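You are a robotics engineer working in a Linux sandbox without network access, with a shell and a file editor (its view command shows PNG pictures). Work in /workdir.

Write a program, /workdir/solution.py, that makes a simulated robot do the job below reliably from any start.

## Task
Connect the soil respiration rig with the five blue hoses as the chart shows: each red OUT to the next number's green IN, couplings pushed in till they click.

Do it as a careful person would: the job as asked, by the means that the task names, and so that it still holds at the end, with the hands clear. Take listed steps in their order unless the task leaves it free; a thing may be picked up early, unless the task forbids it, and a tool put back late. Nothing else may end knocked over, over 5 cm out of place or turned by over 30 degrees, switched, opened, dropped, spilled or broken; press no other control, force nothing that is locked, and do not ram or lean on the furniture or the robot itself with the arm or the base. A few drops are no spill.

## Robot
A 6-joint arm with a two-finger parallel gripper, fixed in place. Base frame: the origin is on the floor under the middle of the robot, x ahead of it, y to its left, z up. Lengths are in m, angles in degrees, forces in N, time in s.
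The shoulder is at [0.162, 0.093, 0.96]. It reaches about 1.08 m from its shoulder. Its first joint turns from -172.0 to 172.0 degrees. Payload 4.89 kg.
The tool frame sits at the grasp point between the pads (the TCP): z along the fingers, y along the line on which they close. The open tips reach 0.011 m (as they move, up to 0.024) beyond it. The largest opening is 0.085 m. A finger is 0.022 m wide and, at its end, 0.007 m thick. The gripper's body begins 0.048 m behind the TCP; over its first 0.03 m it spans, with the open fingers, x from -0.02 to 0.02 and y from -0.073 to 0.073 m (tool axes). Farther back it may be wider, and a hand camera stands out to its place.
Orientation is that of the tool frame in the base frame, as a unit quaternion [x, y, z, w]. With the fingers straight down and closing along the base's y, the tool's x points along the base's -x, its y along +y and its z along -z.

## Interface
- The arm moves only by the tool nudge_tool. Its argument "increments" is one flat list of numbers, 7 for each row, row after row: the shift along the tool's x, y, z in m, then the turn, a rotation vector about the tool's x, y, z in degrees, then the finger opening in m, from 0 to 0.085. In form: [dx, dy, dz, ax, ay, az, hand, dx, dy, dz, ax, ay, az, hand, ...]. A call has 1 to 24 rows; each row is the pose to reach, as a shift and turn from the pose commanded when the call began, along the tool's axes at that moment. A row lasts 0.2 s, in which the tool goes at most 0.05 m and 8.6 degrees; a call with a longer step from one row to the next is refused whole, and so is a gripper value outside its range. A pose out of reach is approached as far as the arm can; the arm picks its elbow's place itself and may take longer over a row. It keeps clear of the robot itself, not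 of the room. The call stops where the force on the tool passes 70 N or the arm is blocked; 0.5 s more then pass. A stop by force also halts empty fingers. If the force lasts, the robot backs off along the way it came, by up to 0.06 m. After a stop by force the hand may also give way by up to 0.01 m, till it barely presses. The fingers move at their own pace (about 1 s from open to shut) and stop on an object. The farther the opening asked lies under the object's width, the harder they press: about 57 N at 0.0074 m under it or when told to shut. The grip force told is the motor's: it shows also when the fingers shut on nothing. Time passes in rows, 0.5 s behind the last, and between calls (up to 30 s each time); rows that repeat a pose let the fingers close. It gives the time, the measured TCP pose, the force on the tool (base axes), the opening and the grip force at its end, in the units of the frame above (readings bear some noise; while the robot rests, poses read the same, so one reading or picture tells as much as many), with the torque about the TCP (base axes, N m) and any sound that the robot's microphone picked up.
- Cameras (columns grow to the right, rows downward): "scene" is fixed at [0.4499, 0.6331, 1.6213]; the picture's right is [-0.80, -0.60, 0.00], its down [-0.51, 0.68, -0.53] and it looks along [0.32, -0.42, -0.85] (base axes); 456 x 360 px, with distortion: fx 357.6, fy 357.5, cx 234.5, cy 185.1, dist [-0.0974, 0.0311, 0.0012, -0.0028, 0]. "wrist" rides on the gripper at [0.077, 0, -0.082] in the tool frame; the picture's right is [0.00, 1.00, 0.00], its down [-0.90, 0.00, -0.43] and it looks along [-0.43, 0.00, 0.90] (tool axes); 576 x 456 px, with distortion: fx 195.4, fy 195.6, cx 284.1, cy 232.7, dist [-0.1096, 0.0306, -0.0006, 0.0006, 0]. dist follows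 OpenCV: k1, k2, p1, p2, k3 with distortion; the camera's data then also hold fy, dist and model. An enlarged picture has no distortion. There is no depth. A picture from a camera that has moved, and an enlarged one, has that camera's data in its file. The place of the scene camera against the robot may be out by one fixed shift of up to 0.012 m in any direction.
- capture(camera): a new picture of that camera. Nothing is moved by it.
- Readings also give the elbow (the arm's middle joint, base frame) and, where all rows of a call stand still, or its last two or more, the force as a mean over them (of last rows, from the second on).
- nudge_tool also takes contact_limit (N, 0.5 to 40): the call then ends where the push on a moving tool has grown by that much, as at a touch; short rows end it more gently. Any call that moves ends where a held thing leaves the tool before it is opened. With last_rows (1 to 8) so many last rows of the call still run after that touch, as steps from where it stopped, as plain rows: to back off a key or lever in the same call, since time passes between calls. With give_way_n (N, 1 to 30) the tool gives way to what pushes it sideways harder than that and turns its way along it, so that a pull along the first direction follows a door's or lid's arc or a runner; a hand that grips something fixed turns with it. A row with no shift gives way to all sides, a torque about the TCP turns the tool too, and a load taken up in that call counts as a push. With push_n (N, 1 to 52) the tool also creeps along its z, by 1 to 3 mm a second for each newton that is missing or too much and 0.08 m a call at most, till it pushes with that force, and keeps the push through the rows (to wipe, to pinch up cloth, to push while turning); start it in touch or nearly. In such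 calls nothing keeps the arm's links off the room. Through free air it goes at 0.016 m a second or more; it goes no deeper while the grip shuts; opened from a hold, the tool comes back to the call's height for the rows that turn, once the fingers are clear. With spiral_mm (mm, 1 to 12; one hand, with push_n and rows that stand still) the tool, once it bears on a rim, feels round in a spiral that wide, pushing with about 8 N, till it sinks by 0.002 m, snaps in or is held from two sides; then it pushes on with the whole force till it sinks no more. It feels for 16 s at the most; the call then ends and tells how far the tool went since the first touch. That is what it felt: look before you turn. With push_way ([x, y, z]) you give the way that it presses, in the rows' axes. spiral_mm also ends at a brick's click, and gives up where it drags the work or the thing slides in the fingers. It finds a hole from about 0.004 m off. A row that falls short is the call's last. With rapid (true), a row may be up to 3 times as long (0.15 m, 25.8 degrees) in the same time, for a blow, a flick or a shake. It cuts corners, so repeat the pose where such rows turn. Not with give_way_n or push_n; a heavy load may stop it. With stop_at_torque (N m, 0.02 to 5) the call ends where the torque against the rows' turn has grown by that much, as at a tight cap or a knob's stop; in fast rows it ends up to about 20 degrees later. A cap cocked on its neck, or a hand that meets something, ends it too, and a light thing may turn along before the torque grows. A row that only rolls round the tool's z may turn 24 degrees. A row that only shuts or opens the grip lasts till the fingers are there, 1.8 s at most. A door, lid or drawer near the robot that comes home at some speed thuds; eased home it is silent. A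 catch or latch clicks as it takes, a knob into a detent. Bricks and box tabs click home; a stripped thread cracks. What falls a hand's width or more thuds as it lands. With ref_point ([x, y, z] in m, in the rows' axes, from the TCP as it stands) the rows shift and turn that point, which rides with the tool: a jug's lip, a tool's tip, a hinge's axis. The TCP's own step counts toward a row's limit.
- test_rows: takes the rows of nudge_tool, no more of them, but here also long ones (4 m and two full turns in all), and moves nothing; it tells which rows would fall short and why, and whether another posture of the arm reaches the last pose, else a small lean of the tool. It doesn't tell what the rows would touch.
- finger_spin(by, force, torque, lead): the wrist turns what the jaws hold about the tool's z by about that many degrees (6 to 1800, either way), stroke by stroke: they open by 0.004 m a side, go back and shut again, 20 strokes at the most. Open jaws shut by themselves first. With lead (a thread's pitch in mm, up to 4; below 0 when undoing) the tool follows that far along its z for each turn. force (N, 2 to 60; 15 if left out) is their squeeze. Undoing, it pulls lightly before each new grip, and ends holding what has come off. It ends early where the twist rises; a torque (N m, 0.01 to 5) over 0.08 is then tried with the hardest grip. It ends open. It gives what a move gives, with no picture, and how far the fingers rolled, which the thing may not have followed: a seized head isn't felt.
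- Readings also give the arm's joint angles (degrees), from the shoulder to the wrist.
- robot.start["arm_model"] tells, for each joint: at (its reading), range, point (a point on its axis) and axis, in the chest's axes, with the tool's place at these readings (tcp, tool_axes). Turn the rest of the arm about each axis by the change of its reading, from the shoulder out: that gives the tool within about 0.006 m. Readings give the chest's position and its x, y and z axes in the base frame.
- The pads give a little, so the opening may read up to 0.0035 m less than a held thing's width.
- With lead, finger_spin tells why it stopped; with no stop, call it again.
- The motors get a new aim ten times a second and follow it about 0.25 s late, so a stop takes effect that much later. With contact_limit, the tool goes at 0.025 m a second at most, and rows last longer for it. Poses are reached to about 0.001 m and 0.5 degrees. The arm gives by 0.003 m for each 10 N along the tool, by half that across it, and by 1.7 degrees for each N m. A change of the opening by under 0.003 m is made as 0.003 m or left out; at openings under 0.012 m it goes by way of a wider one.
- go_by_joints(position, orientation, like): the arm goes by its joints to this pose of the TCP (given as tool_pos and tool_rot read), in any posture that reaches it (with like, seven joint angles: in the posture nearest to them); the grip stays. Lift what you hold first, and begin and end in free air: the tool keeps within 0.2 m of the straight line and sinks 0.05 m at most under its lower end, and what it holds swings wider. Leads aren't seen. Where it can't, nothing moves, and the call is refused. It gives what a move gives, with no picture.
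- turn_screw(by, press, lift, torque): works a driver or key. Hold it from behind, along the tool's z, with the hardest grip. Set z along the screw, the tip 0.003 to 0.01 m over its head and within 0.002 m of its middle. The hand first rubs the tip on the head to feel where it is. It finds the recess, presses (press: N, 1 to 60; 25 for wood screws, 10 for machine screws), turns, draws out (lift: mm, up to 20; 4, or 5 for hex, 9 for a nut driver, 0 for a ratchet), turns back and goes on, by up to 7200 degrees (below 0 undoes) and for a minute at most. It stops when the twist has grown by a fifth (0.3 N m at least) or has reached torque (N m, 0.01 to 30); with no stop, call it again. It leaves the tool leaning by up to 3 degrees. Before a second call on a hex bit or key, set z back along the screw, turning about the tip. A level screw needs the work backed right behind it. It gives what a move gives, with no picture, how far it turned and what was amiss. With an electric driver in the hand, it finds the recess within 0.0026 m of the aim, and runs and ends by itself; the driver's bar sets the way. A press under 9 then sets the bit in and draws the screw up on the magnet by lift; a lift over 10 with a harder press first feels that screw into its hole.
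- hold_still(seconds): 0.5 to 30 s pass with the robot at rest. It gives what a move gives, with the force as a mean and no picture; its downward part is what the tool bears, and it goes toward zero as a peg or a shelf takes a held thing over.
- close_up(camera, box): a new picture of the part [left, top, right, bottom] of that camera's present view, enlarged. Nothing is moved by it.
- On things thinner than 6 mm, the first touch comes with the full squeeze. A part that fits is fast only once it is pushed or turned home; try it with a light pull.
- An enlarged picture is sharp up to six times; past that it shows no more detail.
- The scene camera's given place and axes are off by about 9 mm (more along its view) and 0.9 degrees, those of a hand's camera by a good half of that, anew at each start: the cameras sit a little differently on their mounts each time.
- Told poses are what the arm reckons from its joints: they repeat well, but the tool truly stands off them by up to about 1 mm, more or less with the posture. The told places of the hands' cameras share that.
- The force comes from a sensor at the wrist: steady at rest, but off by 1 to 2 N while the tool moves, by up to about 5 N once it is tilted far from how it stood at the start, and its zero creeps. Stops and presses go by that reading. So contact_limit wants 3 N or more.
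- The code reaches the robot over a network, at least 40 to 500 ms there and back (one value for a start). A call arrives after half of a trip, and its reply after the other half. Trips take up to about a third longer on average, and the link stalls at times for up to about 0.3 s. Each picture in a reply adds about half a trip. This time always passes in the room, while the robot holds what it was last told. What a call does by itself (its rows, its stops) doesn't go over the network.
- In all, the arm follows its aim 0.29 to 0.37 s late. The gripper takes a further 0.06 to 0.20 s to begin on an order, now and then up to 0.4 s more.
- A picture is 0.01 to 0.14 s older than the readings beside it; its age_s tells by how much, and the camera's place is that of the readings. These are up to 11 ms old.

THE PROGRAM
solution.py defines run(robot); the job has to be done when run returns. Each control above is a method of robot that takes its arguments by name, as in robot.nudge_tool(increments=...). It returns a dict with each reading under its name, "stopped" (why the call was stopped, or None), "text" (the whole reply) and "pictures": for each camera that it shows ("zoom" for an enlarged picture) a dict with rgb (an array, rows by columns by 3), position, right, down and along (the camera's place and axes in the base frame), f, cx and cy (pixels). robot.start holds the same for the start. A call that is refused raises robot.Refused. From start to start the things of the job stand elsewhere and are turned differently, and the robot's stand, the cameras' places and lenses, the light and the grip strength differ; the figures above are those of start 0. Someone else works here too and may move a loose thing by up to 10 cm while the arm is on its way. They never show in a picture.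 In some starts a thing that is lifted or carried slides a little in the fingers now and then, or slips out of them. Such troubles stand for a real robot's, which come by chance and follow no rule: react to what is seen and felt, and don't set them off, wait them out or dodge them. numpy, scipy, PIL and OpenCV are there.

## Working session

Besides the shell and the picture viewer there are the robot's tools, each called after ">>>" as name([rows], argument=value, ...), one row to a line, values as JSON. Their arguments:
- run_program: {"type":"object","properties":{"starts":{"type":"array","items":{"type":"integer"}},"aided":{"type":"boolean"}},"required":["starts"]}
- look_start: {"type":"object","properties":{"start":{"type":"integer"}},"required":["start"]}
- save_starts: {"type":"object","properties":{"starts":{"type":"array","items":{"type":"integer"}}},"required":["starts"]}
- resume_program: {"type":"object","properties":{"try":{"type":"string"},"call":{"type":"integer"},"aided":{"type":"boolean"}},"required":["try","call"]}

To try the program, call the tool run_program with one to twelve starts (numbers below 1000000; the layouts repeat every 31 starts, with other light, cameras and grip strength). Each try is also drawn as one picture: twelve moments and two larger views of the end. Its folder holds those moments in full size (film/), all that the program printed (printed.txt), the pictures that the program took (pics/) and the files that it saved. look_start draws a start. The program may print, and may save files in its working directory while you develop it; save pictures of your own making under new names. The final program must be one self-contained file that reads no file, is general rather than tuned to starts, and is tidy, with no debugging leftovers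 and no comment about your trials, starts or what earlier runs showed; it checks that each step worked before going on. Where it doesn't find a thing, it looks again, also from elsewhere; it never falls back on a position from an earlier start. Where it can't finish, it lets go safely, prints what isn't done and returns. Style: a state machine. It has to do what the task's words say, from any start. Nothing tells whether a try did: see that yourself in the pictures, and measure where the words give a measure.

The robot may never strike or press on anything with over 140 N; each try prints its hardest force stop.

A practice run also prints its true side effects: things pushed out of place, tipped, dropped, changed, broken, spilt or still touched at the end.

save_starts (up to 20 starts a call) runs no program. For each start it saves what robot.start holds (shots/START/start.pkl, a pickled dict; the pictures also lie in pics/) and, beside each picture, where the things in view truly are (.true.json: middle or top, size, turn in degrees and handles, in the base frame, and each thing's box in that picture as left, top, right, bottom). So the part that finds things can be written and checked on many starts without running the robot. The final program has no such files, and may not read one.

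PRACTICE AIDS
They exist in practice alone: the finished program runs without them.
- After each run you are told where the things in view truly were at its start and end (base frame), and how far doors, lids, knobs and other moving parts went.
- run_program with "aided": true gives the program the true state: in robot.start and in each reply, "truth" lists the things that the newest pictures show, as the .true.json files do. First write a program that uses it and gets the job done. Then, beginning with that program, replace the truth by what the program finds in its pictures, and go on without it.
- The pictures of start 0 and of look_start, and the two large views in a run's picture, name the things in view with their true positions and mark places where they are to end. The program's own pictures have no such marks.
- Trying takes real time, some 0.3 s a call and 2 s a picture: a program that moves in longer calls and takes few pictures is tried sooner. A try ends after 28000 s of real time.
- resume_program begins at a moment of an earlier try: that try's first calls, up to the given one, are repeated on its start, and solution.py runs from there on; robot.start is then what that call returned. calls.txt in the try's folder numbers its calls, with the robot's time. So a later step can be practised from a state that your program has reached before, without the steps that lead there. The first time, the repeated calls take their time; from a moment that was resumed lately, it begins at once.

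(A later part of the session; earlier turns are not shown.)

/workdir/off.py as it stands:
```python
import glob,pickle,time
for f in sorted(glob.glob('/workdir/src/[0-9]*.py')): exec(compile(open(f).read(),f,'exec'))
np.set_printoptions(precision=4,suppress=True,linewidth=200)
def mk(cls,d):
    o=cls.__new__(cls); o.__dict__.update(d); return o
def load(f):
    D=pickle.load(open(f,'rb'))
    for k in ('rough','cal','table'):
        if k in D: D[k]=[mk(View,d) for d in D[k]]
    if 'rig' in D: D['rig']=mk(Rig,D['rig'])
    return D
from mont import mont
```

```bash
cd /workdir && ls && wc -l src/*.py dev.py off.py && cat src/00_head.py src/05_const.py src/10_base.py src/20_arm.py
```

```text
__pycache__
build.sh
dev.py
lib0.py
mont.py
off.py
pics
runs
shots
show.sh
solution.py
src
start0
    7 src/00_head.py
   12 src/05_const.py
   80 src/10_base.py
  122 src/20_arm.py
   54 src/30_eye.py
  123 src/40_rig.py
   23 dev.py
   12 off.py
  433 total
import cv2
import numpy as np
from scipy import ndimage
from scipy.optimize import least_squares
from scipy.spatial.transform import Rotation

X, Y, Z = np.eye(3)

# The rig, in m.
PORT_HEIGHT = 0.107         # top of a port over the table
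BORE_RING = 0.0048          # radius of the metal ring in a port
COLLAR = 0.011              # radius of the coloured collar
PORT_PAIR = 0.04            # between the two ports of one station

# A coupling, along its axis from its middle towards its tip, in m.
TIP, SLEEVE_FRONT, SLEEVE_BACK, FERRULE_BACK = 0.0245, 0.0105, -0.0155, -0.0245
TIP_RADIUS, SLEEVE_RADIUS, FERRULE_RADIUS, HOSE_RADIUS = 0.0033, 0.008, 0.0046, 0.003

CLEAR_ROWS = 0.56           # the share of the hand camera's picture that lies above the fingers


def unit(v):
    v = np.asarray(v, float)
    return v / np.linalg.norm(v, axis=-1, keepdims=True)


def norm(v):
    return float(np.linalg.norm(v))


def turn(axis, degrees):
    return Rotation.from_rotvec(unit(axis) * degrees, degrees=True).as_matrix()


def rotvec(matrix):
    return Rotation.from_matrix(matrix).as_rotvec(degrees=True)


def angle(a, b):
    return float(np.degrees(np.arccos(np.clip(unit(a) @ unit(b), -1, 1))))


def across(v, axis):
    """The part of v that is square to the unit vector axis."""
    return v - (v @ axis) * axis


class View:
    """One picture with its camera model; mount corrects the told place of the camera."""

    def __init__(self, picture, mount=None):
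        self.rgb = np.asarray(picture["rgb"])
        self.f = np.array([picture["f"], picture.get("fy", picture["f"])], float)
        self.centre = np.array([picture["cx"], picture["cy"]], float)
        self.dist = np.array(picture.get("dist", np.zeros(5)), float)
        self.told_pos = np.array(picture["position"], float)
        axes = np.stack([picture["right"], picture["down"], picture["along"]], 1)
        self.told_rot = Rotation.from_matrix(axes).as_matrix()
        self.size = np.array(self.rgb.shape[1::-1])
        self.set_mount(np.zeros(6) if mount is None else mount)

    def set_mount(self, mount):
        self.pos = self.told_pos + self.told_rot @ mount[:3]
        self.rot = self.told_rot @ Rotation.from_rotvec(mount[3:]).as_matrix()

    def project(self, points):
        """Pixels of points; those behind or far beside the camera land far outside."""
        q = (np.asarray(points) - self.pos) @ self.rot
        depth = np.maximum(q[..., 2], 1e-4)
        x, y = q[..., 0] / depth, q[..., 1] / depth
        k1, k2, p1, p2 = self.dist[:4]
        r2 = np.minimum(x * x + y * y, 25.0)
        k = 1 + k1 * r2 + k2 * r2 * r2
        u = x * k + 2 * p1 * x * y + p2 * (r2 + 2 * x * x)
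        v = y * k + p1 * (r2 + 2 * y * y) + 2 * p2 * x * y
        return np.clip(np.stack([u, v], -1) * self.f + self.centre, -1e4, 1e4)

    def rays(self, pixels):
        pixels = np.asarray(pixels, float)
        lens = np.array([[self.f[0], 0, self.centre[0]], [0, self.f[1], self.centre[1]], [0, 0, 1]])
        flat = cv2.undistortPointsIter(pixels.reshape(-1, 1, 2), lens, self.dist, None, None,
                                       (cv2.TERM_CRITERIA_COUNT, 30, 0)).reshape(-1, 2)
        rays = unit(np.c_[flat, np.ones(len(flat))]) @ self.rot.T
        return rays.reshape(pixels.shape[:-1] + (3,))

    def sees(self, points, margin=0):
        pixels = self.project(points)
        return np.all((pixels >= margin) & (pixels <= self.size - 1 - margin), -1)

    def sample(self, points, image=None):
        """The picture's values at a two-dimensional array of points."""
        pixels = self.project(points).astype(np.float32)
        return cv2.remap(self.rgb if image is None else image, pixels, None, cv2.INTER_LINEAR)


def level_grid(low, high, z, step):
    """Points of a level rectangle; rows run along x, columns along y."""
    x, y = np.meshgrid(np.arange(low[0], high[0], step), np.arange(low[1], high[1], step), indexing="ij")
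    return np.stack([x, y, np.full_like(x, z)], -1)


class Setback(Exception):
    """A step did not work; the state machine decides how to go on."""


class Kinematics:
    """The arm's joints, used to stay inside their ranges."""

    USED = [0, 1, 3, 4, 5, 6]

    def __init__(self, start):
        model = start["arm_model"]
        self.origin = np.array(start["chest position"], float)
        self.at = np.array(model["at"], float)[self.USED]
        self.low, self.high = np.array(model["range"], float)[self.USED].T
        self.points = np.array(model["point"], float)[self.USED]
        self.axes = unit(np.array(model["axis"], float)[self.USED])
        self.tcp = np.array(model["tcp"], float)
        self.tool = Rotation.from_matrix(np.array(model["tool_axes"], float).T).as_matrix()

    def forward(self, joints):
        """Tool position and rotation, and each joint's point and axis."""
        turns = Rotation.from_rotvec(self.axes * (joints - self.at)[:, None], degrees=True).as_matrix()
        rot, shift, points, axes = np.eye(3), self.origin, [], []
        for point, axis, step in zip(self.points, self.axes, turns):
            points.append(rot @ point + shift)
            axes.append(rot @ axis)
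            rot = rot @ step
            shift = points[-1] - rot @ point
        return rot @ self.tcp + shift, rot @ self.tool, np.array(points), np.array(axes)

    def solve(self, pos, rot, seed, margin=1.5):
        """Joint angles for a pose in the posture of seed, or None."""
        joints = np.array(seed, float)
        for _ in range(40):
            at, held, points, axes = self.forward(joints)
            error = np.r_[pos - at, 0.3 * np.radians(rotvec(rot @ held.T))]
            if norm(error) < 2e-4:
                joints[5] = (joints[5] + 180) % 360 - 180
                inside = np.all((joints > self.low + margin) & (joints < self.high - margin))
                return joints if inside and joints[2] > 12 and 15 < joints[4] < 165 else None
            jacobian = np.c_[np.cross(axes, at - points), 0.3 * axes].T
            step = np.degrees(np.linalg.solve(jacobian.T @ jacobian + 1e-5 * np.eye(6), jacobian.T @ error))
            joints += step * min(1.0, 20 / np.abs(step[:5]).max(initial=1e-9))
        return None


class Arm:
    """Moves in the base frame, on top of the robot's rows."""

    def __init__(self, robot):
        self.robot = robot
        self.kinematics = Kinematics(robot.start)
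        self.opening = float(robot.start["finger_gap"])
        self.read(robot.start)

    def read(self, reply):
        self.reply = reply
        self.pos = np.array(reply["tool_pos"], float)
        self.rot = Rotation.from_quat(reply["tool_rot"]).as_matrix()
        self.joints = np.array(reply["joint angles"], float)[Kinematics.USED]
        self.gap = float(reply["finger_gap"])
        self.force = np.array(reply.get("mean force", reply["contact_force"]), float)
        return reply

    def solve(self, pos, rot, margin=1.5):
        """Joint angles for a pose, from a seed that has the elbow up and the wrist unflipped."""
        heading = np.degrees(np.arctan2(pos[1], pos[0])) - 10
        seed = np.array([heading, 30, 100, 150, 90, 0.0])
        held = self.kinematics.forward(seed)[1]
        seed[5] = np.degrees(np.arctan2(rot[:, 0] @ held[:, 1], rot[:, 0] @ held[:, 0]))
        return self.kinematics.solve(pos, rot, seed, margin)

    def rows(self, poses, **options):
        """Runs poses, given in the base frame, as the rows of one call."""
        rows = [np.r_[self.rot.T @ (pos - self.pos), rotvec(self.rot.T @ rot), self.opening] for pos, rot in poses]
        return self.read(self.robot.nudge_tool(increments=np.concatenate(rows).tolist(), **options))

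    def path(self, pos, rot, step, swing):
        """A straight line on which the tool turns as the joints do, so never through a joint's end."""
        goal = self.solve(pos, rot, 0.5)
        if goal is None:
            raise Setback("a pose is out of reach")
        shares = np.linspace(0, 1, 41)
        turns = Rotation.from_matrix([self.kinematics.forward(self.joints + s * (goal - self.joints))[1]
                                      for s in shares])
        longest = np.degrees((turns[1:] * turns[:-1].inv()).magnitude()).max() * 40
        count = int(max(norm(pos - self.pos) / step, longest / swing)) + 1
        slack = rotvec(turns[0].as_matrix().T @ self.rot)
        poses = []
        for s in np.arange(1, count) / count:
            held = self.kinematics.forward(self.joints + s * (goal - self.joints))[1]
            poses.append((self.pos + s * (pos - self.pos),
                          held @ Rotation.from_rotvec((1 - s) * slack, degrees=True).as_matrix()))
        return poses + [(pos, rot)]

    def move(self, pos=None, rot=None, opening=None, step=0.035, swing=7.0, **options):
        """Goes to a pose; tells whether it got there without a stop."""
        pos = self.pos if pos is None else np.asarray(pos, float)
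        rot = self.rot if rot is None else rot
        if opening is not None:
            self.opening = float(opening)
        while True:
            poses = self.path(pos, rot, step, swing)
            if self.rows(poses[:20], **options)["stopped"] or "out of reach" in self.reply["text"]:
                return False
            if len(poses) <= 20:
                return True

    def settle(self, pos, rot, **options):
        """Takes out what a move has left."""
        if norm(pos - self.pos) > 0.0004 or norm(rotvec(self.rot.T @ rot)) > 0.4:
            return self.move(pos, rot, step=0.004, swing=2.0, **options)
        return True

    def grip(self, opening):
        self.opening = float(opening)
        self.rows([(self.pos, self.rot)])

    def rest(self, seconds):
        self.read(self.robot.hold_still(seconds=seconds))
```

```bash
cd /workdir && cat src/30_eye.py src/40_rig.py dev.py off.py build.sh /tmp/run1.py mont.py show.sh
```

```text
class Eye:
    """The hand camera: aims it and takes pictures."""

    def __init__(self, robot, arm):
        self.robot, self.arm = robot, arm
        self.mount = np.zeros(6)
        self.lens = self.picture()
        self.place = arm.rot.T @ (self.lens.told_pos - arm.pos)
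        self.axes = arm.rot.T @ self.lens.told_rot

    def picture(self, box=None):
        if box is None:
            reply = self.robot.capture(camera="wrist")
        else:
            reply = self.robot.close_up(camera="wrist", box=[int(round(edge)) for edge in box])
        return View(next(iter(reply["pictures"].values())), self.mount)

    def pixels(self, points):
        """Where points lie in the camera's present view."""
        self.lens.told_pos = self.arm.pos + self.arm.rot @ self.place
        self.lens.told_rot = self.arm.rot @ self.axes
        self.lens.set_mount(self.mount)
        return self.lens.project(points)

    def enlarge(self, points, clear=True):
        """An enlarged picture that holds these points, if wanted only from above the fingers."""
        size = self.lens.size
        limit = size * [1, CLEAR_ROWS if clear else 1]
        pixels = np.clip(self.pixels(np.reshape(points, (-1, 3))), 0, limit)
        share = max(((pixels.max(0) - pixels.min(0)) / size).max(), 1 / 6)
        half = np.minimum(size * share, limit) / 2
        middle = np.clip((pixels.max(0) + pixels.min(0)) / 2, half, limit - half)
        return self.picture(np.r_[middle - half, middle + half])

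    def pose_for(self, eye, target, heading, raise_by=20.0):
        """The tool's pose that shows target from eye, raise_by degrees above the picture's middle."""
        along = unit(target - eye)
        right = unit(across(np.cross(Z, heading), along))
        camera = turn(right, -raise_by) @ np.stack([right, np.cross(along, right), along], 1)
        rot = camera @ self.axes.T
        return eye - rot @ self.place, rot

    def go(self, eye, target, heading, raise_by=20.0, opening=None):
        """Looks at target from eye, or from as near to it as the arm reaches."""
        home = np.array([0.45, 0.1, eye[2]])
        for share in np.arange(0, 1, 0.04):
            pos, rot = self.pose_for(eye + share * (home - eye), target, heading, raise_by)
            if self.arm.solve(pos, rot, 4.0) is not None:
                if not self.arm.move(pos, rot, opening):
                    raise Setback("the arm was stopped on its way to a viewpoint")
                return
        raise Setback("a viewpoint is out of reach")


def find_rings(view):
    """Red and green patches with a round hole: (red?, pixel, angular size of the hole)."""
    r, g, b = np.moveaxis(cv2.GaussianBlur(view.rgb.astype(np.float32), (0, 0), 0.6), -1, 0)
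    total = r + g + b + 30
    rings = []
    for red, score in ((True, (r - 1.5 * g) / total), (False, (g - np.maximum(r, b)) / total)):
        coloured = score[score > 0.05]
        if coloured.size < 30:
            continue
        mask = (score > max(0.04, 0.4 * np.percentile(coloured, 70))).astype(np.uint8)
        outlines, tree = cv2.findContours(mask, cv2.RETR_CCOMP, cv2.CHAIN_APPROX_NONE)
        for outline, links in zip(outlines, tree[0] if outlines else []):
            if links[3] < 0 or len(outline) < 10:
                continue
            middle, sides, tilt = cv2.fitEllipse(outline)
            if cv2.contourArea(outline) < 0.88 * np.pi * sides[0] * sides[1] / 4:
                continue
            around = np.zeros_like(mask)
            cv2.ellipse(around, (middle, (1.6 * sides[0], 1.6 * sides[1]), tilt), 1, 1)
            if around.any() and mask[around > 0].mean() > 0.9:
                rings.append((red, np.array(middle)))
    return rings


def gather_rings(views, rings, z, reach):
    """Groups the rings whose rays meet at height z: (place, red?, [(view, pixel), ...])."""
    groups = []
    for view, found in zip(views, rings):
        for red, pixel in found:
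            ray = view.rays(pixel)
            if ray[2] > -0.3:
                continue
            place = view.pos + ray * (z - view.pos[2]) / ray[2]
            for places, colour, seen in groups:
                if colour == red and norm(np.mean(places, 0) - place) < reach:
                    places.append(place)
                    seen.append((view, pixel))
                    break
            else:
                groups.append(([place], red, [(view, pixel)]))
    return [(np.mean(places, 0), red, seen) for places, red, seen in groups
            if max(norm(view.pos - seen[0][0].pos) for view, _ in seen) > 0.05]


def in_one_row(groups, tolerance):
    """The most groups that lie on one line."""
    best = []
    for first, _, _ in groups:
        for second, _, _ in groups:
            if norm(second - first) > 0.1:
                way = unit(second - first)
                row = [group for group in groups if norm(across(group[0] - first, way)) < tolerance]
                best = max(best, row, key=len)
    return best


def rough_ports(views):
    """Ports that several views agree on, at whichever height they agree best."""
    rings = [find_rings(view) for view in views]
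    top = min(view.pos[2] for view in views) - 0.1
    rows = [in_one_row(gather_rings(views, rings, z, 0.01), 0.008) for z in np.arange(0.55, top, 0.005)]
    counts = [sum(len(seen) for _, _, seen in row) for row in rows]
    return rows[int(np.argmax(ndimage.gaussian_filter1d(np.array(counts, float), 2)))]


def calibrate(views, z):
    """Fits the ports' places and the camera's mount together: (mount, places, red?, misfit in m)."""
    rings = [find_rings(view) for view in views]
    mount = np.zeros(6)
    for reach in (0.018, 0.004):
        ports = in_one_row(gather_rings(views, rings, z, reach), 0.008)
        if len(ports) < 4:
            raise Setback("too few ports are seen")

        def misfit(values):
            for view in views:
                view.set_mount(values[:6])
            errors = [(view.project(place) - pixel) * norm(place - view.pos) / view.f
                      for place, (_, _, seen) in zip(values[6:].reshape(-1, 3), ports) for view, pixel in seen]
            return 1000 * np.concatenate(errors + [values[:3] * 0.03, values[3:6] * 0.015])

        fit = least_squares(misfit, np.concatenate([mount] + [place for place, _, _ in ports]),
                            loss="soft_l1", f_scale=0.3, x_scale=0.001)
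        error = float(np.median(np.abs(misfit(fit.x)))) / 1000
        mount, places = fit.x[:6], fit.x[6:].reshape(-1, 3)
        z = float(np.median(places[:, 2]))
    return mount, places, [red for _, red, _ in ports], error


class Rig:
    """The row of ports. Its frame: ahead points from the robot's side to the chart, left along the row."""

    def __init__(self, places):
        self.middle = (places.max(0) + places.min(0)) / 2
        way = np.linalg.svd((places - places.mean(0))[:, :2])[2][0]
        ahead = np.array([way[1], -way[0], 0.0])
        self.ahead = ahead * np.sign(ahead @ self.middle)
        self.left = np.cross(Z, self.ahead)
        self.table = float(np.median(places[:, 2])) - PORT_HEIGHT
        self.links = []

    def at(self, ahead, left, up):
        """A point from the middle of the row of ports; up counts from the table."""
        ahead, left, up = (np.asarray(value, float)[..., None] for value in (ahead, left, up))
        return self.middle * [1, 1, 0] + ahead * self.ahead + left * self.left + (up + self.table) * Z

    def local(self, points):
        offset = points - self.at(0, 0, 0)
        return np.stack([offset @ self.ahead, offset @ self.left, offset[..., 2]], -1)

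    def chain(self, places, reds):
        """Pairs each OUT with the next station's IN; the first station has an OUT alone, the last an IN."""
        order = np.argsort(places @ self.left)
        order = order if reds[order[0]] else order[::-1]
        stations = np.split(order, np.flatnonzero(np.abs(np.diff(places[order] @ self.left)) > 1.4 * PORT_PAIR) + 1)
        colours = [sorted(reds[port] for port in station) for station in stations]
        if colours != [[True]] + 4 * [[False, True]] + [[False]]:
            raise Setback("the ports seen do not make up the six stations")
        outs = [places[port] for port in order if reds[port]]
        ins = [places[port] for port in order if not reds[port]]
        self.links = list(zip(outs, ins))
import pickle
np.set_printoptions(precision=4,suppress=True,linewidth=200)
R0=np.diag([-1.,1,-1])
KNOWN=('stopped','text','time_s','tool_pos','tool_rot','contact_force','ft_torque','finger_gap','grasp_force','joint angles','elbow',"joints allow a turn about the tool's z of",'chest position','chest axes','truth','pictures','mean force','arm_model')
class A(Arm):
    shots=[]
    def read(s,r):
        super().read(r)
        print(r['time_s'],r['tool_pos'],'F',s.force.tolist(),'T',r['ft_torque'],'gap',r['finger_gap'],r['grasp_force'],'j',s.joints.round().tolist(),r['stopped'],{k:v for k,v in r.items() if k not in KNOWN})
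        return r
    def pic(s,cam,box=None):
        r=s.robot.capture(camera=cam) if box is None else s.robot.close_up(camera=cam,box=[int(b) for b in box])
        s.truth=r.get('truth'); p=list(r['pictures'].values())[0]; p['tool']=(s.pos,s.rot); p['truth']=s.truth; s.shots.append(p); return p
    def coup(s):
        print('   C',[(t['centre'],t['yaw'],t['tilt']) for t in s.truth if t['name']=='hose coupling' and t['centre'][2]>0.7505])
    def scene(s,P,size):
        s.sc=getattr(s,'sc',None) or s.robot.start['pictures'].get('scene') or s.pic('scene'); c=View(s.sc); u=c.project(P); h=size*c.f[0]/norm(P-c.pos)/2
        s.pic('scene',[max(0,u[0]-h*1.27),max(0,u[1]-h),min(456,u[0]+h*1.27),min(360,u[1]+h)])
        if s.truth: s.coup()
def frame(axis,belly,al):
    axis=np.array(axis,float); belly=np.array(belly,float); c,s=np.cos(np.radians(al)),np.sin(np.radians(al))
    z=c*axis+s*belly; x=s*axis-c*belly
    return np.stack([x,np.cross(z,x),z],1)
import glob,pickle,time
for f in sorted(glob.glob('/workdir/src/[0-9]*.py')): exec(compile(open(f).read(),f,'exec'))
np.set_printoptions(precision=4,suppress=True,linewidth=200)
def mk(cls,d):
    o=cls.__new__(cls); o.__dict__.update(d); return o
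def load(f):
    D=pickle.load(open(f,'rb'))
    for k in ('rough','cal','table'):
        if k in D: D[k]=[mk(View,d) for d in D[k]]
    if 'rig' in D: D['rig']=mk(Rig,D['rig'])
    return D
from mont import mont
#!/bin/bash
# build.sh extra...: solution.py from src plus dev files
cd /workdir; cat src/[0-9]*.py "$@" > solution.py; python3 -m py_compile solution.py
def run(robot):
    a=Arm(robot); e=Eye(robot,a)
    D={}
    views=[]
    for y in (0.05,0.35):
        e.go(np.array([0.55,y,1.2]),np.array([0.85,0.2,0.85]),X,12,0.085)
        for u in (112,288,464):
            views.append(e.picture([u-112,76,u+112,253]))
    D['rough']=views
    row=rough_ports(views)
    places=np.array([p for p,_,_ in row]); print(len(row))
    rig=Rig(places)
    views=[]
    for (ah,le,up),yaw in (((-0.05,0.2,0.33),0),((-0.06,0.08,0.35),60),((-0.22,0.1,0.28),0),((-0.22,-0.1,0.28),0),((-0.06,-0.08,0.35),-60),((-0.05,-0.2,0.33),0)):
        e.go(rig.at(ah,le,up),rig.at(0,le,PORT_HEIGHT),turn(Z,yaw)@rig.ahead)
        for part in (-0.1,0.1):
            views.append(e.enlarge(rig.at([[-0.03],[0.03]],le+part+np.array([-0.11,0.11]),PORT_HEIGHT)))
    D['cal']=views
    try:
        mount,places,reds,err=calibrate(views,rig.table+PORT_HEIGHT)
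        print(mount,err,places[np.argsort(places[:,1])][[0,-1]],len(places)); e.mount=mount
        rig=Rig(places); rig.chain(places,reds); D['rig']=rig.__dict__; D['mount']=mount
    except Setback as s: print('SETBACK',s)
    views=[]
    for le,ah in ((-0.33,-0.17),(-0.11,-0.29),(0.11,-0.17),(0.33,-0.29)):
        e.go(rig.at(ah,le,0.37),rig.at(-0.2,le,0),rig.ahead,22)
        for u in (161,415):
            views.append(e.picture([u-161,0,u+161,255]))
    D['table']=views
    D['truth']=robot.capture(camera='scene').get('truth')
    for k in ('rough','cal','table'): D[k]=[v.__dict__ for v in D[k]]
    pickle.dump(D,open('d.pkl','wb'))
#!/usr/bin/env python3
import sys,cv2,numpy as np,os
def mont(files,out,cols=3,size=(576,456),gamma=1.0):
    ims=[]
    for f in files:
        i=cv2.imread(f) if isinstance(f,str) else f
        s=min(size[0]/i.shape[1],size[1]/i.shape[0])
        i=cv2.resize(i,None,fx=s,fy=s,interpolation=cv2.INTER_AREA if s<1 else cv2.INTER_CUBIC)
        if gamma!=1: i=(255*(i/255.)**gamma).astype(np.uint8)
        c=np.zeros((size[1],size[0],3),np.uint8); c[:min(i.shape[0],size[1]),:min(i.shape[1],size[0])]=i[:size[1],:size[0]]
        if isinstance(f,str): cv2.putText(c,os.path.basename(f)[:-4],(4,16),0,0.55,(0,255,255),1,cv2.LINE_AA)
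        ims.append(c)
    while len(ims)%cols: ims.append(np.zeros_like(ims[0]))
    cv2.imwrite(out,np.vstack([np.hstack(ims[i:i+cols]) for i in range(0,len(ims),cols)]))
if __name__=='__main__':
    cols=int(os.environ.get('C',3)); w=int(os.environ.get('W',576))
    mont(sys.argv[1:],os.environ.get('O','/workdir/pics/m.png'),cols,(w,int(w*456/576)),float(os.environ.get('G',1)))
#!/bin/bash
# show.sh [first] [count] : montage of the last run's pictures
d=$(ls -d /workdir/runs/* | tail -1); cd $d/pics; python3 /workdir/mont.py $(ls *.png | tail -n +${1:-3} | head -${2:-12})
```

```bash
cd /workdir && ls runs && ls runs/008_start10 runs/008_start10/pics runs/008_start10/film | head -60 && cat runs/008_start10/calls.txt | head -70
```

```text
002_start0
003_start0
004_start10
005_start10
006_start10
007_start10
008_start10
009_start17
009_start6
010_start1
010_start12
010_start13
010_start14
010_start17
010_start19
010_start2
010_start3
010_start5
010_start6
010_start7
010_start8
runs/008_start10:
calls.txt
film
film.png
pics
printed.txt
solution.py

runs/008_start10/film:
00_26s.png
01_32s.png
02_37s.png
03_37s.png
04_41s.png
05_46s.png
06_52s.png
07_58s.png
08_64s.png
09_64s.png
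10_71s.png
11_75s.png

runs/008_start10/pics:
033_wrist.json
033_wrist.png
034_zoom.json
034_zoom.png
035_scene.json
035_scene.png
036_zoom.json
036_zoom.png
056_zoom.json
056_zoom.png
057_zoom.json
057_zoom.png
060_zoom.json
060_zoom.png
063_zoom.json
063_zoom.png
065_zoom.json
065_zoom.png
067_wrist.json
067_wrist.png
1 4.8 s nudge_tool
2 7.1 s nudge_tool
3 9.4 s nudge_tool
4 9.7 s capture
5 11.9 s nudge_tool
6 13.6 s nudge_tool
7 13.8 s close_up
8 14.1 s close_up
9 16.0 s nudge_tool
10 16.2 s close_up
11 19.2 s nudge_tool
12 19.4 s close_up
13 22.2 s nudge_tool
14 22.5 s close_up
15 25.3 s nudge_tool
16 25.5 s close_up
17 25.9 s capture
18 29.7 s hold_still
19 32.0 s nudge_tool
20 34.5 s nudge_tool
21 35.7 s hold_still
22 37.5 s hold_still
23 38.6 s nudge_tool
24 39.8 s hold_still
25 40.1 s capture
26 40.4 s close_up
27 40.7 s capture
28 41.0 s close_up
29 42.8 s nudge_tool
30 44.4 s nudge_tool
31 45.9 s nudge_tool
32 47.5 s nudge_tool
33 49.0 s nudge_tool
34 50.5 s nudge_tool
35 52.0 s nudge_tool
36 53.5 s nudge_tool
37 55.0 s nudge_tool
38 56.5 s nudge_tool
39 58.0 s nudge_tool
40 59.5 s nudge_tool
41 61.1 s nudge_tool
42 62.6 s nudge_tool
43 64.1 s nudge_tool
44 64.4 s close_up
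45 64.7 s close_up
46 67.2 s nudge_tool
47 68.7 s nudge_tool
48 68.9 s close_up
49 71.4 s nudge_tool
50 71.6 s close_up
51 73.1 s hold_still
52 73.4 s close_up
53 74.9 s hold_still
54 75.2 s capture
```

View /workdir/runs/008_start10/film.png

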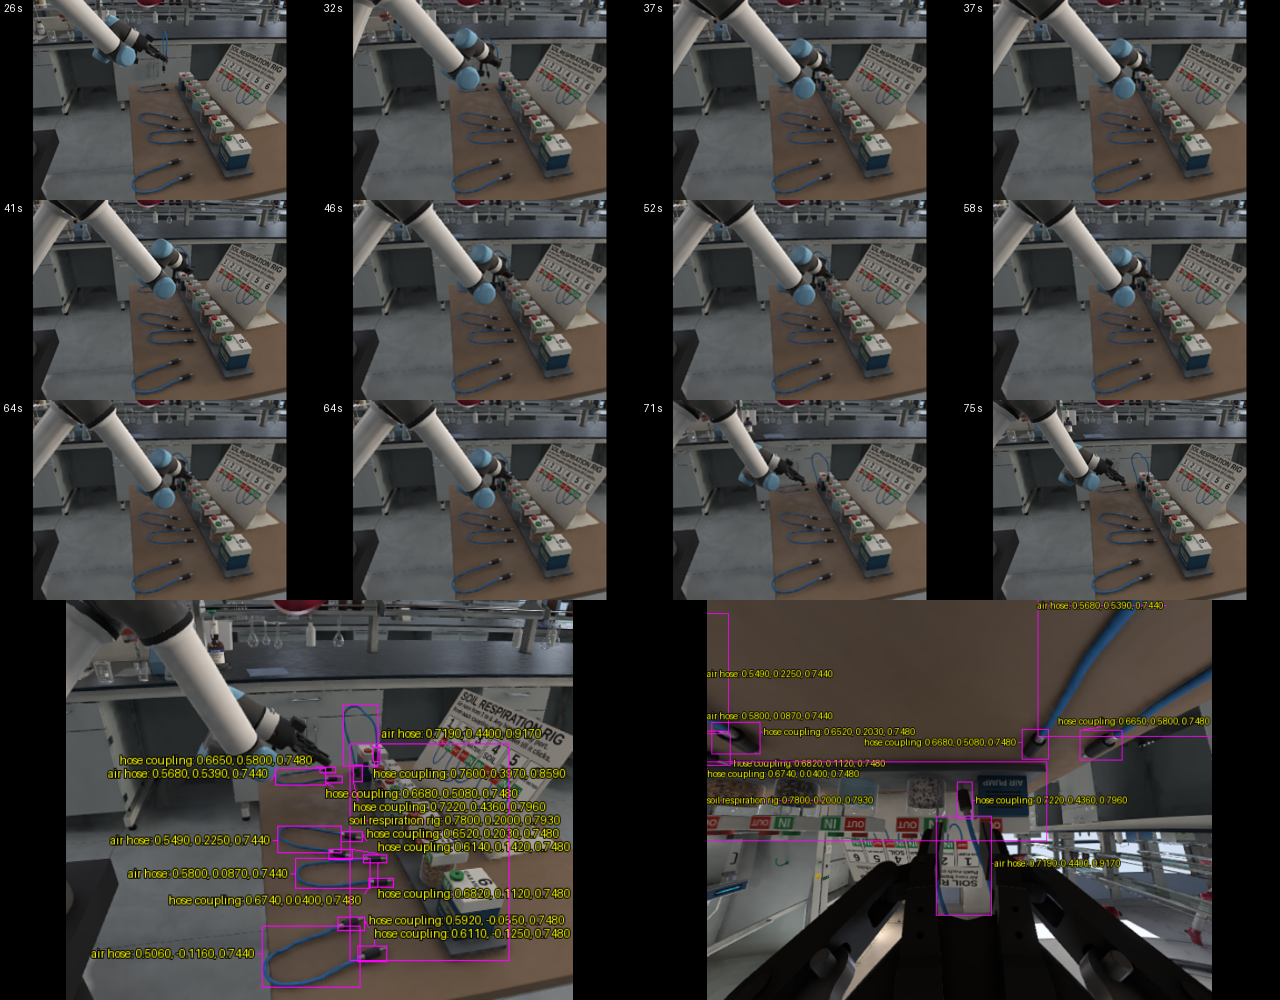

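```bash
cd /workdir && sed -n '/^def run/,$p' runs/008_start10/solution.py; cut -c1-220 runs/008_start10/printed.txt | head -50; sed -n '/^def run/,$p' runs/006_start10/solution.py
```

```text
def run(robot):
    a=A(robot); a.opening=0
    AL=55
    Ri=frame(-Z,turn(Z,45)@X,AL)
    port=np.array([0.761,0.396,0.847])
    def tcp(h,R): return port+Z*(h+0.0245)-0.001*Z-R[:,2]*0.0242
    a.move(tcp(0.06,Ri)-0.06*X,Ri,step=0.02)
    print(tcp(0.02,Ri))
    a.move(tcp(0.02,Ri),Ri,step=0.01); a.rest(0.5); a.rest(1); a.settle(tcp(0.02,Ri),Ri); a.rest(0.5)
    a.pic('wrist'); a.pic('wrist',[210,170,360,330]); a.scene(port,0.3)
    a.move(tcp(0.002,Ri),Ri,step=0.005)
    for i in range(14):
        a.rows([(a.pos-0.002*Z,a.rot)]*3)
        print('   h',a.pos[2]-tcp(0,Ri)[2])
        if 'click' in a.reply['text']: print(a.reply['text']); break
        if a.force[2]>50: break
    a.pic('wrist',[210,170,360,330]); a.scene(port,0.15)
    a.grip(0.028)
    a.move(a.pos-0.06*a.rot[:,2],step=0.02)
    a.scene(port,0.3)
    a.move([0.62,0.43,0.85],frame(-Z,X,AL))
    for i in range(2): a.scene(port,0.3); a.rest(0.7)
    a.pic('wrist')
29.7 [0.6199, 0.3804, 0.9807] F [-0.9, -0.13, -0.97] T [0.0, -0.18, 0.01] gap 0.0161 58.0 j [32.0, 27.0, 113.0, 190.0, 116.0, 19.0] None {}
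32.0 [0.6872, 0.3807, 0.9443] F [-0.6, -1.7, 1.8] T [-0.02, 0.14, 0.1] gap 0.0161 57.9 j [12.0, 32.0, 111.0, 193.0, 63.0, -20.0] None {}
[0.747  0.382  0.9044]
34.5 [0.7463, 0.3824, 0.9038] F [-1.0, -1.3, 0.5] T [0.04, 0.01, 0.04] gap 0.0161 58.2 j [11.0, 41.0, 102.0, 193.0, 63.0, -21.0] None {}
35.7 [0.7462, 0.3825, 0.9039] F [-0.96, -1.22, 0.6] T [0.0, 0.05, 0.04] gap 0.0161 57.8 j [11.0, 41.0, 102.0, 193.0, 63.0, -21.0] None {}
37.5 [0.7462, 0.3825, 0.9039] F [-0.95, -1.23, 0.65] T [0.08, 0.02, 0.09] gap 0.0161 57.6 j [11.0, 41.0, 102.0, 193.0, 63.0, -21.0] None {}
38.6 [0.7473, 0.3823, 0.9037] F [-1.0, -1.4, 0.4] T [0.05, 0.0, 0.06] gap 0.0161 57.6 j [11.0, 42.0, 101.0, 192.0, 62.0, -21.0] None {}
39.8 [0.7472, 0.3823, 0.9037] F [-0.98, -1.41, 0.64] T [0.05, 0.05, 0.09] gap 0.0161 57.7 j [11.0, 42.0, 101.0, 192.0, 62.0, -21.0] None {}
   C [([0.761, 0.397, 0.891], 135.0, 0), ([0.722, 0.438, 0.827], 135.0, 17)]
42.8 [0.7472, 0.3818, 0.8873] F [-1.0, -0.9, 1.1] T [-0.03, 0.07, 0.0] gap 0.0161 57.6 j [11.0, 43.0, 101.0, 194.0, 62.0, -21.0] None {}
44.4 [0.7472, 0.3819, 0.8852] F [-0.9, -1.12, 1.65] T [-0.08, 0.15, 0.05] gap 0.0161 57.6 j [11.0, 44.0, 101.0, 194.0, 62.0, -21.0] None {}
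   h 0.0008194502403047199
45.9 [0.7472, 0.3817, 0.8833] F [-0.96, -0.97, 2.06] T [0.02, 0.06, 0.05] gap 0.0161 57.7 j [11.0, 44.0, 101.0, 195.0, 62.0, -21.0] None {}
   h -0.0010805497596952929
47.5 [0.7462, 0.3823, 0.8815] F [-2.85, -0.36, 3.33] T [0.11, 0.21, 0.2] gap 0.0161 57.8 j [11.0, 44.0, 101.0, 195.0, 62.0, -21.0] None {}
   h -0.0028805497596953167
49.0 [0.7461, 0.3824, 0.881] F [-2.77, 0.95, 5.27] T [0.22, 0.1, 0.17] gap 0.0161 58.1 j [11.0, 44.0, 101.0, 195.0, 62.0, -21.0] None {}
   h -0.0033805497596952616
50.5 [0.7458, 0.3824, 0.8801] F [-3.05, 0.24, 7.11] T [0.26, 0.07, 0.19] gap 0.0161 58.3 j [11.0, 44.0, 101.0, 195.0, 62.0, -21.0] None {}
   h -0.0042805497596952735
52.0 [0.7459, 0.3826, 0.8777] F [-3.06, 0.54, 8.36] T [0.22, 0.09, 0.17] gap 0.0161 57.6 j [11.0, 44.0, 101.0, 196.0, 62.0, -21.0] None {}
   h -0.006680549759695231
53.5 [0.7458, 0.3826, 0.8774] F [-3.29, 0.6, 10.16] T [0.28, 0.04, 0.19] gap 0.0161 57.9 j [11.0, 44.0, 102.0, 196.0, 62.0, -21.0] None {}
   h -0.006980549759695309
55.0 [0.7458, 0.3822, 0.8767] F [-3.33, 0.89, 12.76] T [0.35, -0.02, 0.19] gap 0.0161 57.6 j [11.0, 45.0, 102.0, 196.0, 62.0, -21.0] None {}
   h -0.007680549759695232
56.5 [0.7457, 0.3822, 0.8762] F [-3.46, 1.3, 15.11] T [0.35, -0.08, 0.14] gap 0.0161 57.7 j [11.0, 45.0, 102.0, 197.0, 62.0, -21.0] None {}
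   h -0.008180549759695288
58.0 [0.7456, 0.3823, 0.8758] F [-3.41, 1.31, 17.32] T [0.4, -0.1, 0.17] gap 0.0161 57.8 j [11.0, 45.0, 102.0, 197.0, 62.0, -21.0] None {}
   h -0.008580549759695244
59.5 [0.7455, 0.3823, 0.8749] F [-3.3, 2.04, 20.02] T [0.38, -0.11, 0.12] gap 0.0161 57.8 j [11.0, 45.0, 102.0, 197.0, 62.0, -21.0] None {}
   h -0.009480549759695256
61.1 [0.7454, 0.3822, 0.8747] F [-3.56, 2.27, 23.67] T [0.43, -0.15, 0.11] gap 0.0161 57.6 j [11.0, 45.0, 102.0, 198.0, 62.0, -21.0] None {}
   h -0.009680549759695234
62.6 [0.7456, 0.3823, 0.8708] F [-4.12, 0.17, 21.44] T [0.36, -0.09, 0.12] gap 0.0161 58.0 j [11.0, 46.0, 102.0, 198.0, 62.0, -21.0] None {'heard': 'snap'}
   h -0.013580549759695248
64.1 [0.7456, 0.3823, 0.8708] F [-3.78, 1.77, 23.57] T [0.34, -0.07, 0.13] gap 0.0161 57.5 j [11.0, 46.0, 102.0, 198.0, 62.0, -21.0] None {}
   h -0.013580549759695248
   C [([0.76, 0.397, 0.859], 135.0, 1), ([0.722, 0.436, 0.796], 136.0, 17)]
67.2 [0.7456, 0.3823, 0.8707] F [-1.57, -1.91, 2.04] T [0.03, 0.08, 0.06] gap 0.0283 0.1 j [11.0, 46.0, 102.0, 198.0, 62.0, -21.0] None {}
68.7 [0.712, 0.3466, 0.8937] F [-0.9, -1.4, 1.6] T [0.04, 0.08, 0.03] gap 0.0283 0.0 j [8.0, 39.0, 110.0, 197.0, 60.0, -24.0] None {}
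   C [([0.76, 0.397, 0.859], 135.0, 1), ([0.722, 0.436, 0.796], 136.0, 17)]
71.4 [0.6206, 0.4308, 0.8501] F [-1.1, 0.1, -1.0] T [0.01, -0.25, 0.02] gap 0.0283 0.2 j [36.0, 45.0, 108.0, 202.0, 119.0, 23.0] None {}
   C [([0.76, 0.397, 0.859], 135.0, 1), ([0.722, 0.436, 0.796], 136.0, 17)]
73.1 [0.6205, 0.4307, 0.8506] F [-0.79, -0.1, -0.78] T [0.03, -0.22, 0.03] gap 0.0283 0.1 j [36.0, 45.0, 108.0, 202.0, 119.0, 23.0] None {}
   C [([0.76, 0.397, 0.859], 135.0, 1), ([0.722, 0.436, 0.796], 136.0, 17)]
74.9 [0.6205, 0.4307, 0.8506] F [-0.82, -0.14, -0.75] T [0.04, -0.21, 0.05] gap 0.0283 0.1 j [36.0, 45.0, 108.0, 202.0, 119.0, 23.0] None {}
def run(robot):
    a=A(robot)
    AL=55
    c=np.array([0.686,0.398,0.748]); ax=X
    def tcp(c,R,ax):  return c+0.001*ax-R[:,2]*0.0235
    Rp=frame(ax,-Z,AL)
    Ri=frame(-Z,X,AL)
    a.move([0.6,0.3,0.98],Rp,0.035)
    a.move(tcp(c,Rp,ax)+[0,0,0.06],Rp)
    a.pic('wrist')
    a.move(tcp(c,Rp,ax)+[0,0,0.0],Rp,step=0.01)
    a.grip(0)
    a.pic('wrist',[220,230,350,330]); a.scene(c+[-0.05,0,0.05],0.2)
    a.move([0.62,0.38,0.87],step=0.03)
    P=np.array([0.62,0.38,0.98])
    a.scene(P-[0.05,0,0.05],0.4)
    for k in (-120,-60,0):
        a.move(P,Ri@turn(Z,k))
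        a.scene(P,0.4)
    a.pic('wrist')
    a.rest(3)
    a.scene(P,0.4)
```

```bash
cd /workdir && cd runs/008_start10/pics && python3 /workdir/mont.py 033_wrist.png 034_zoom.png 056_zoom.png 057_zoom.png 060_zoom.png 067_wrist.png
```

```text
(no output)
```

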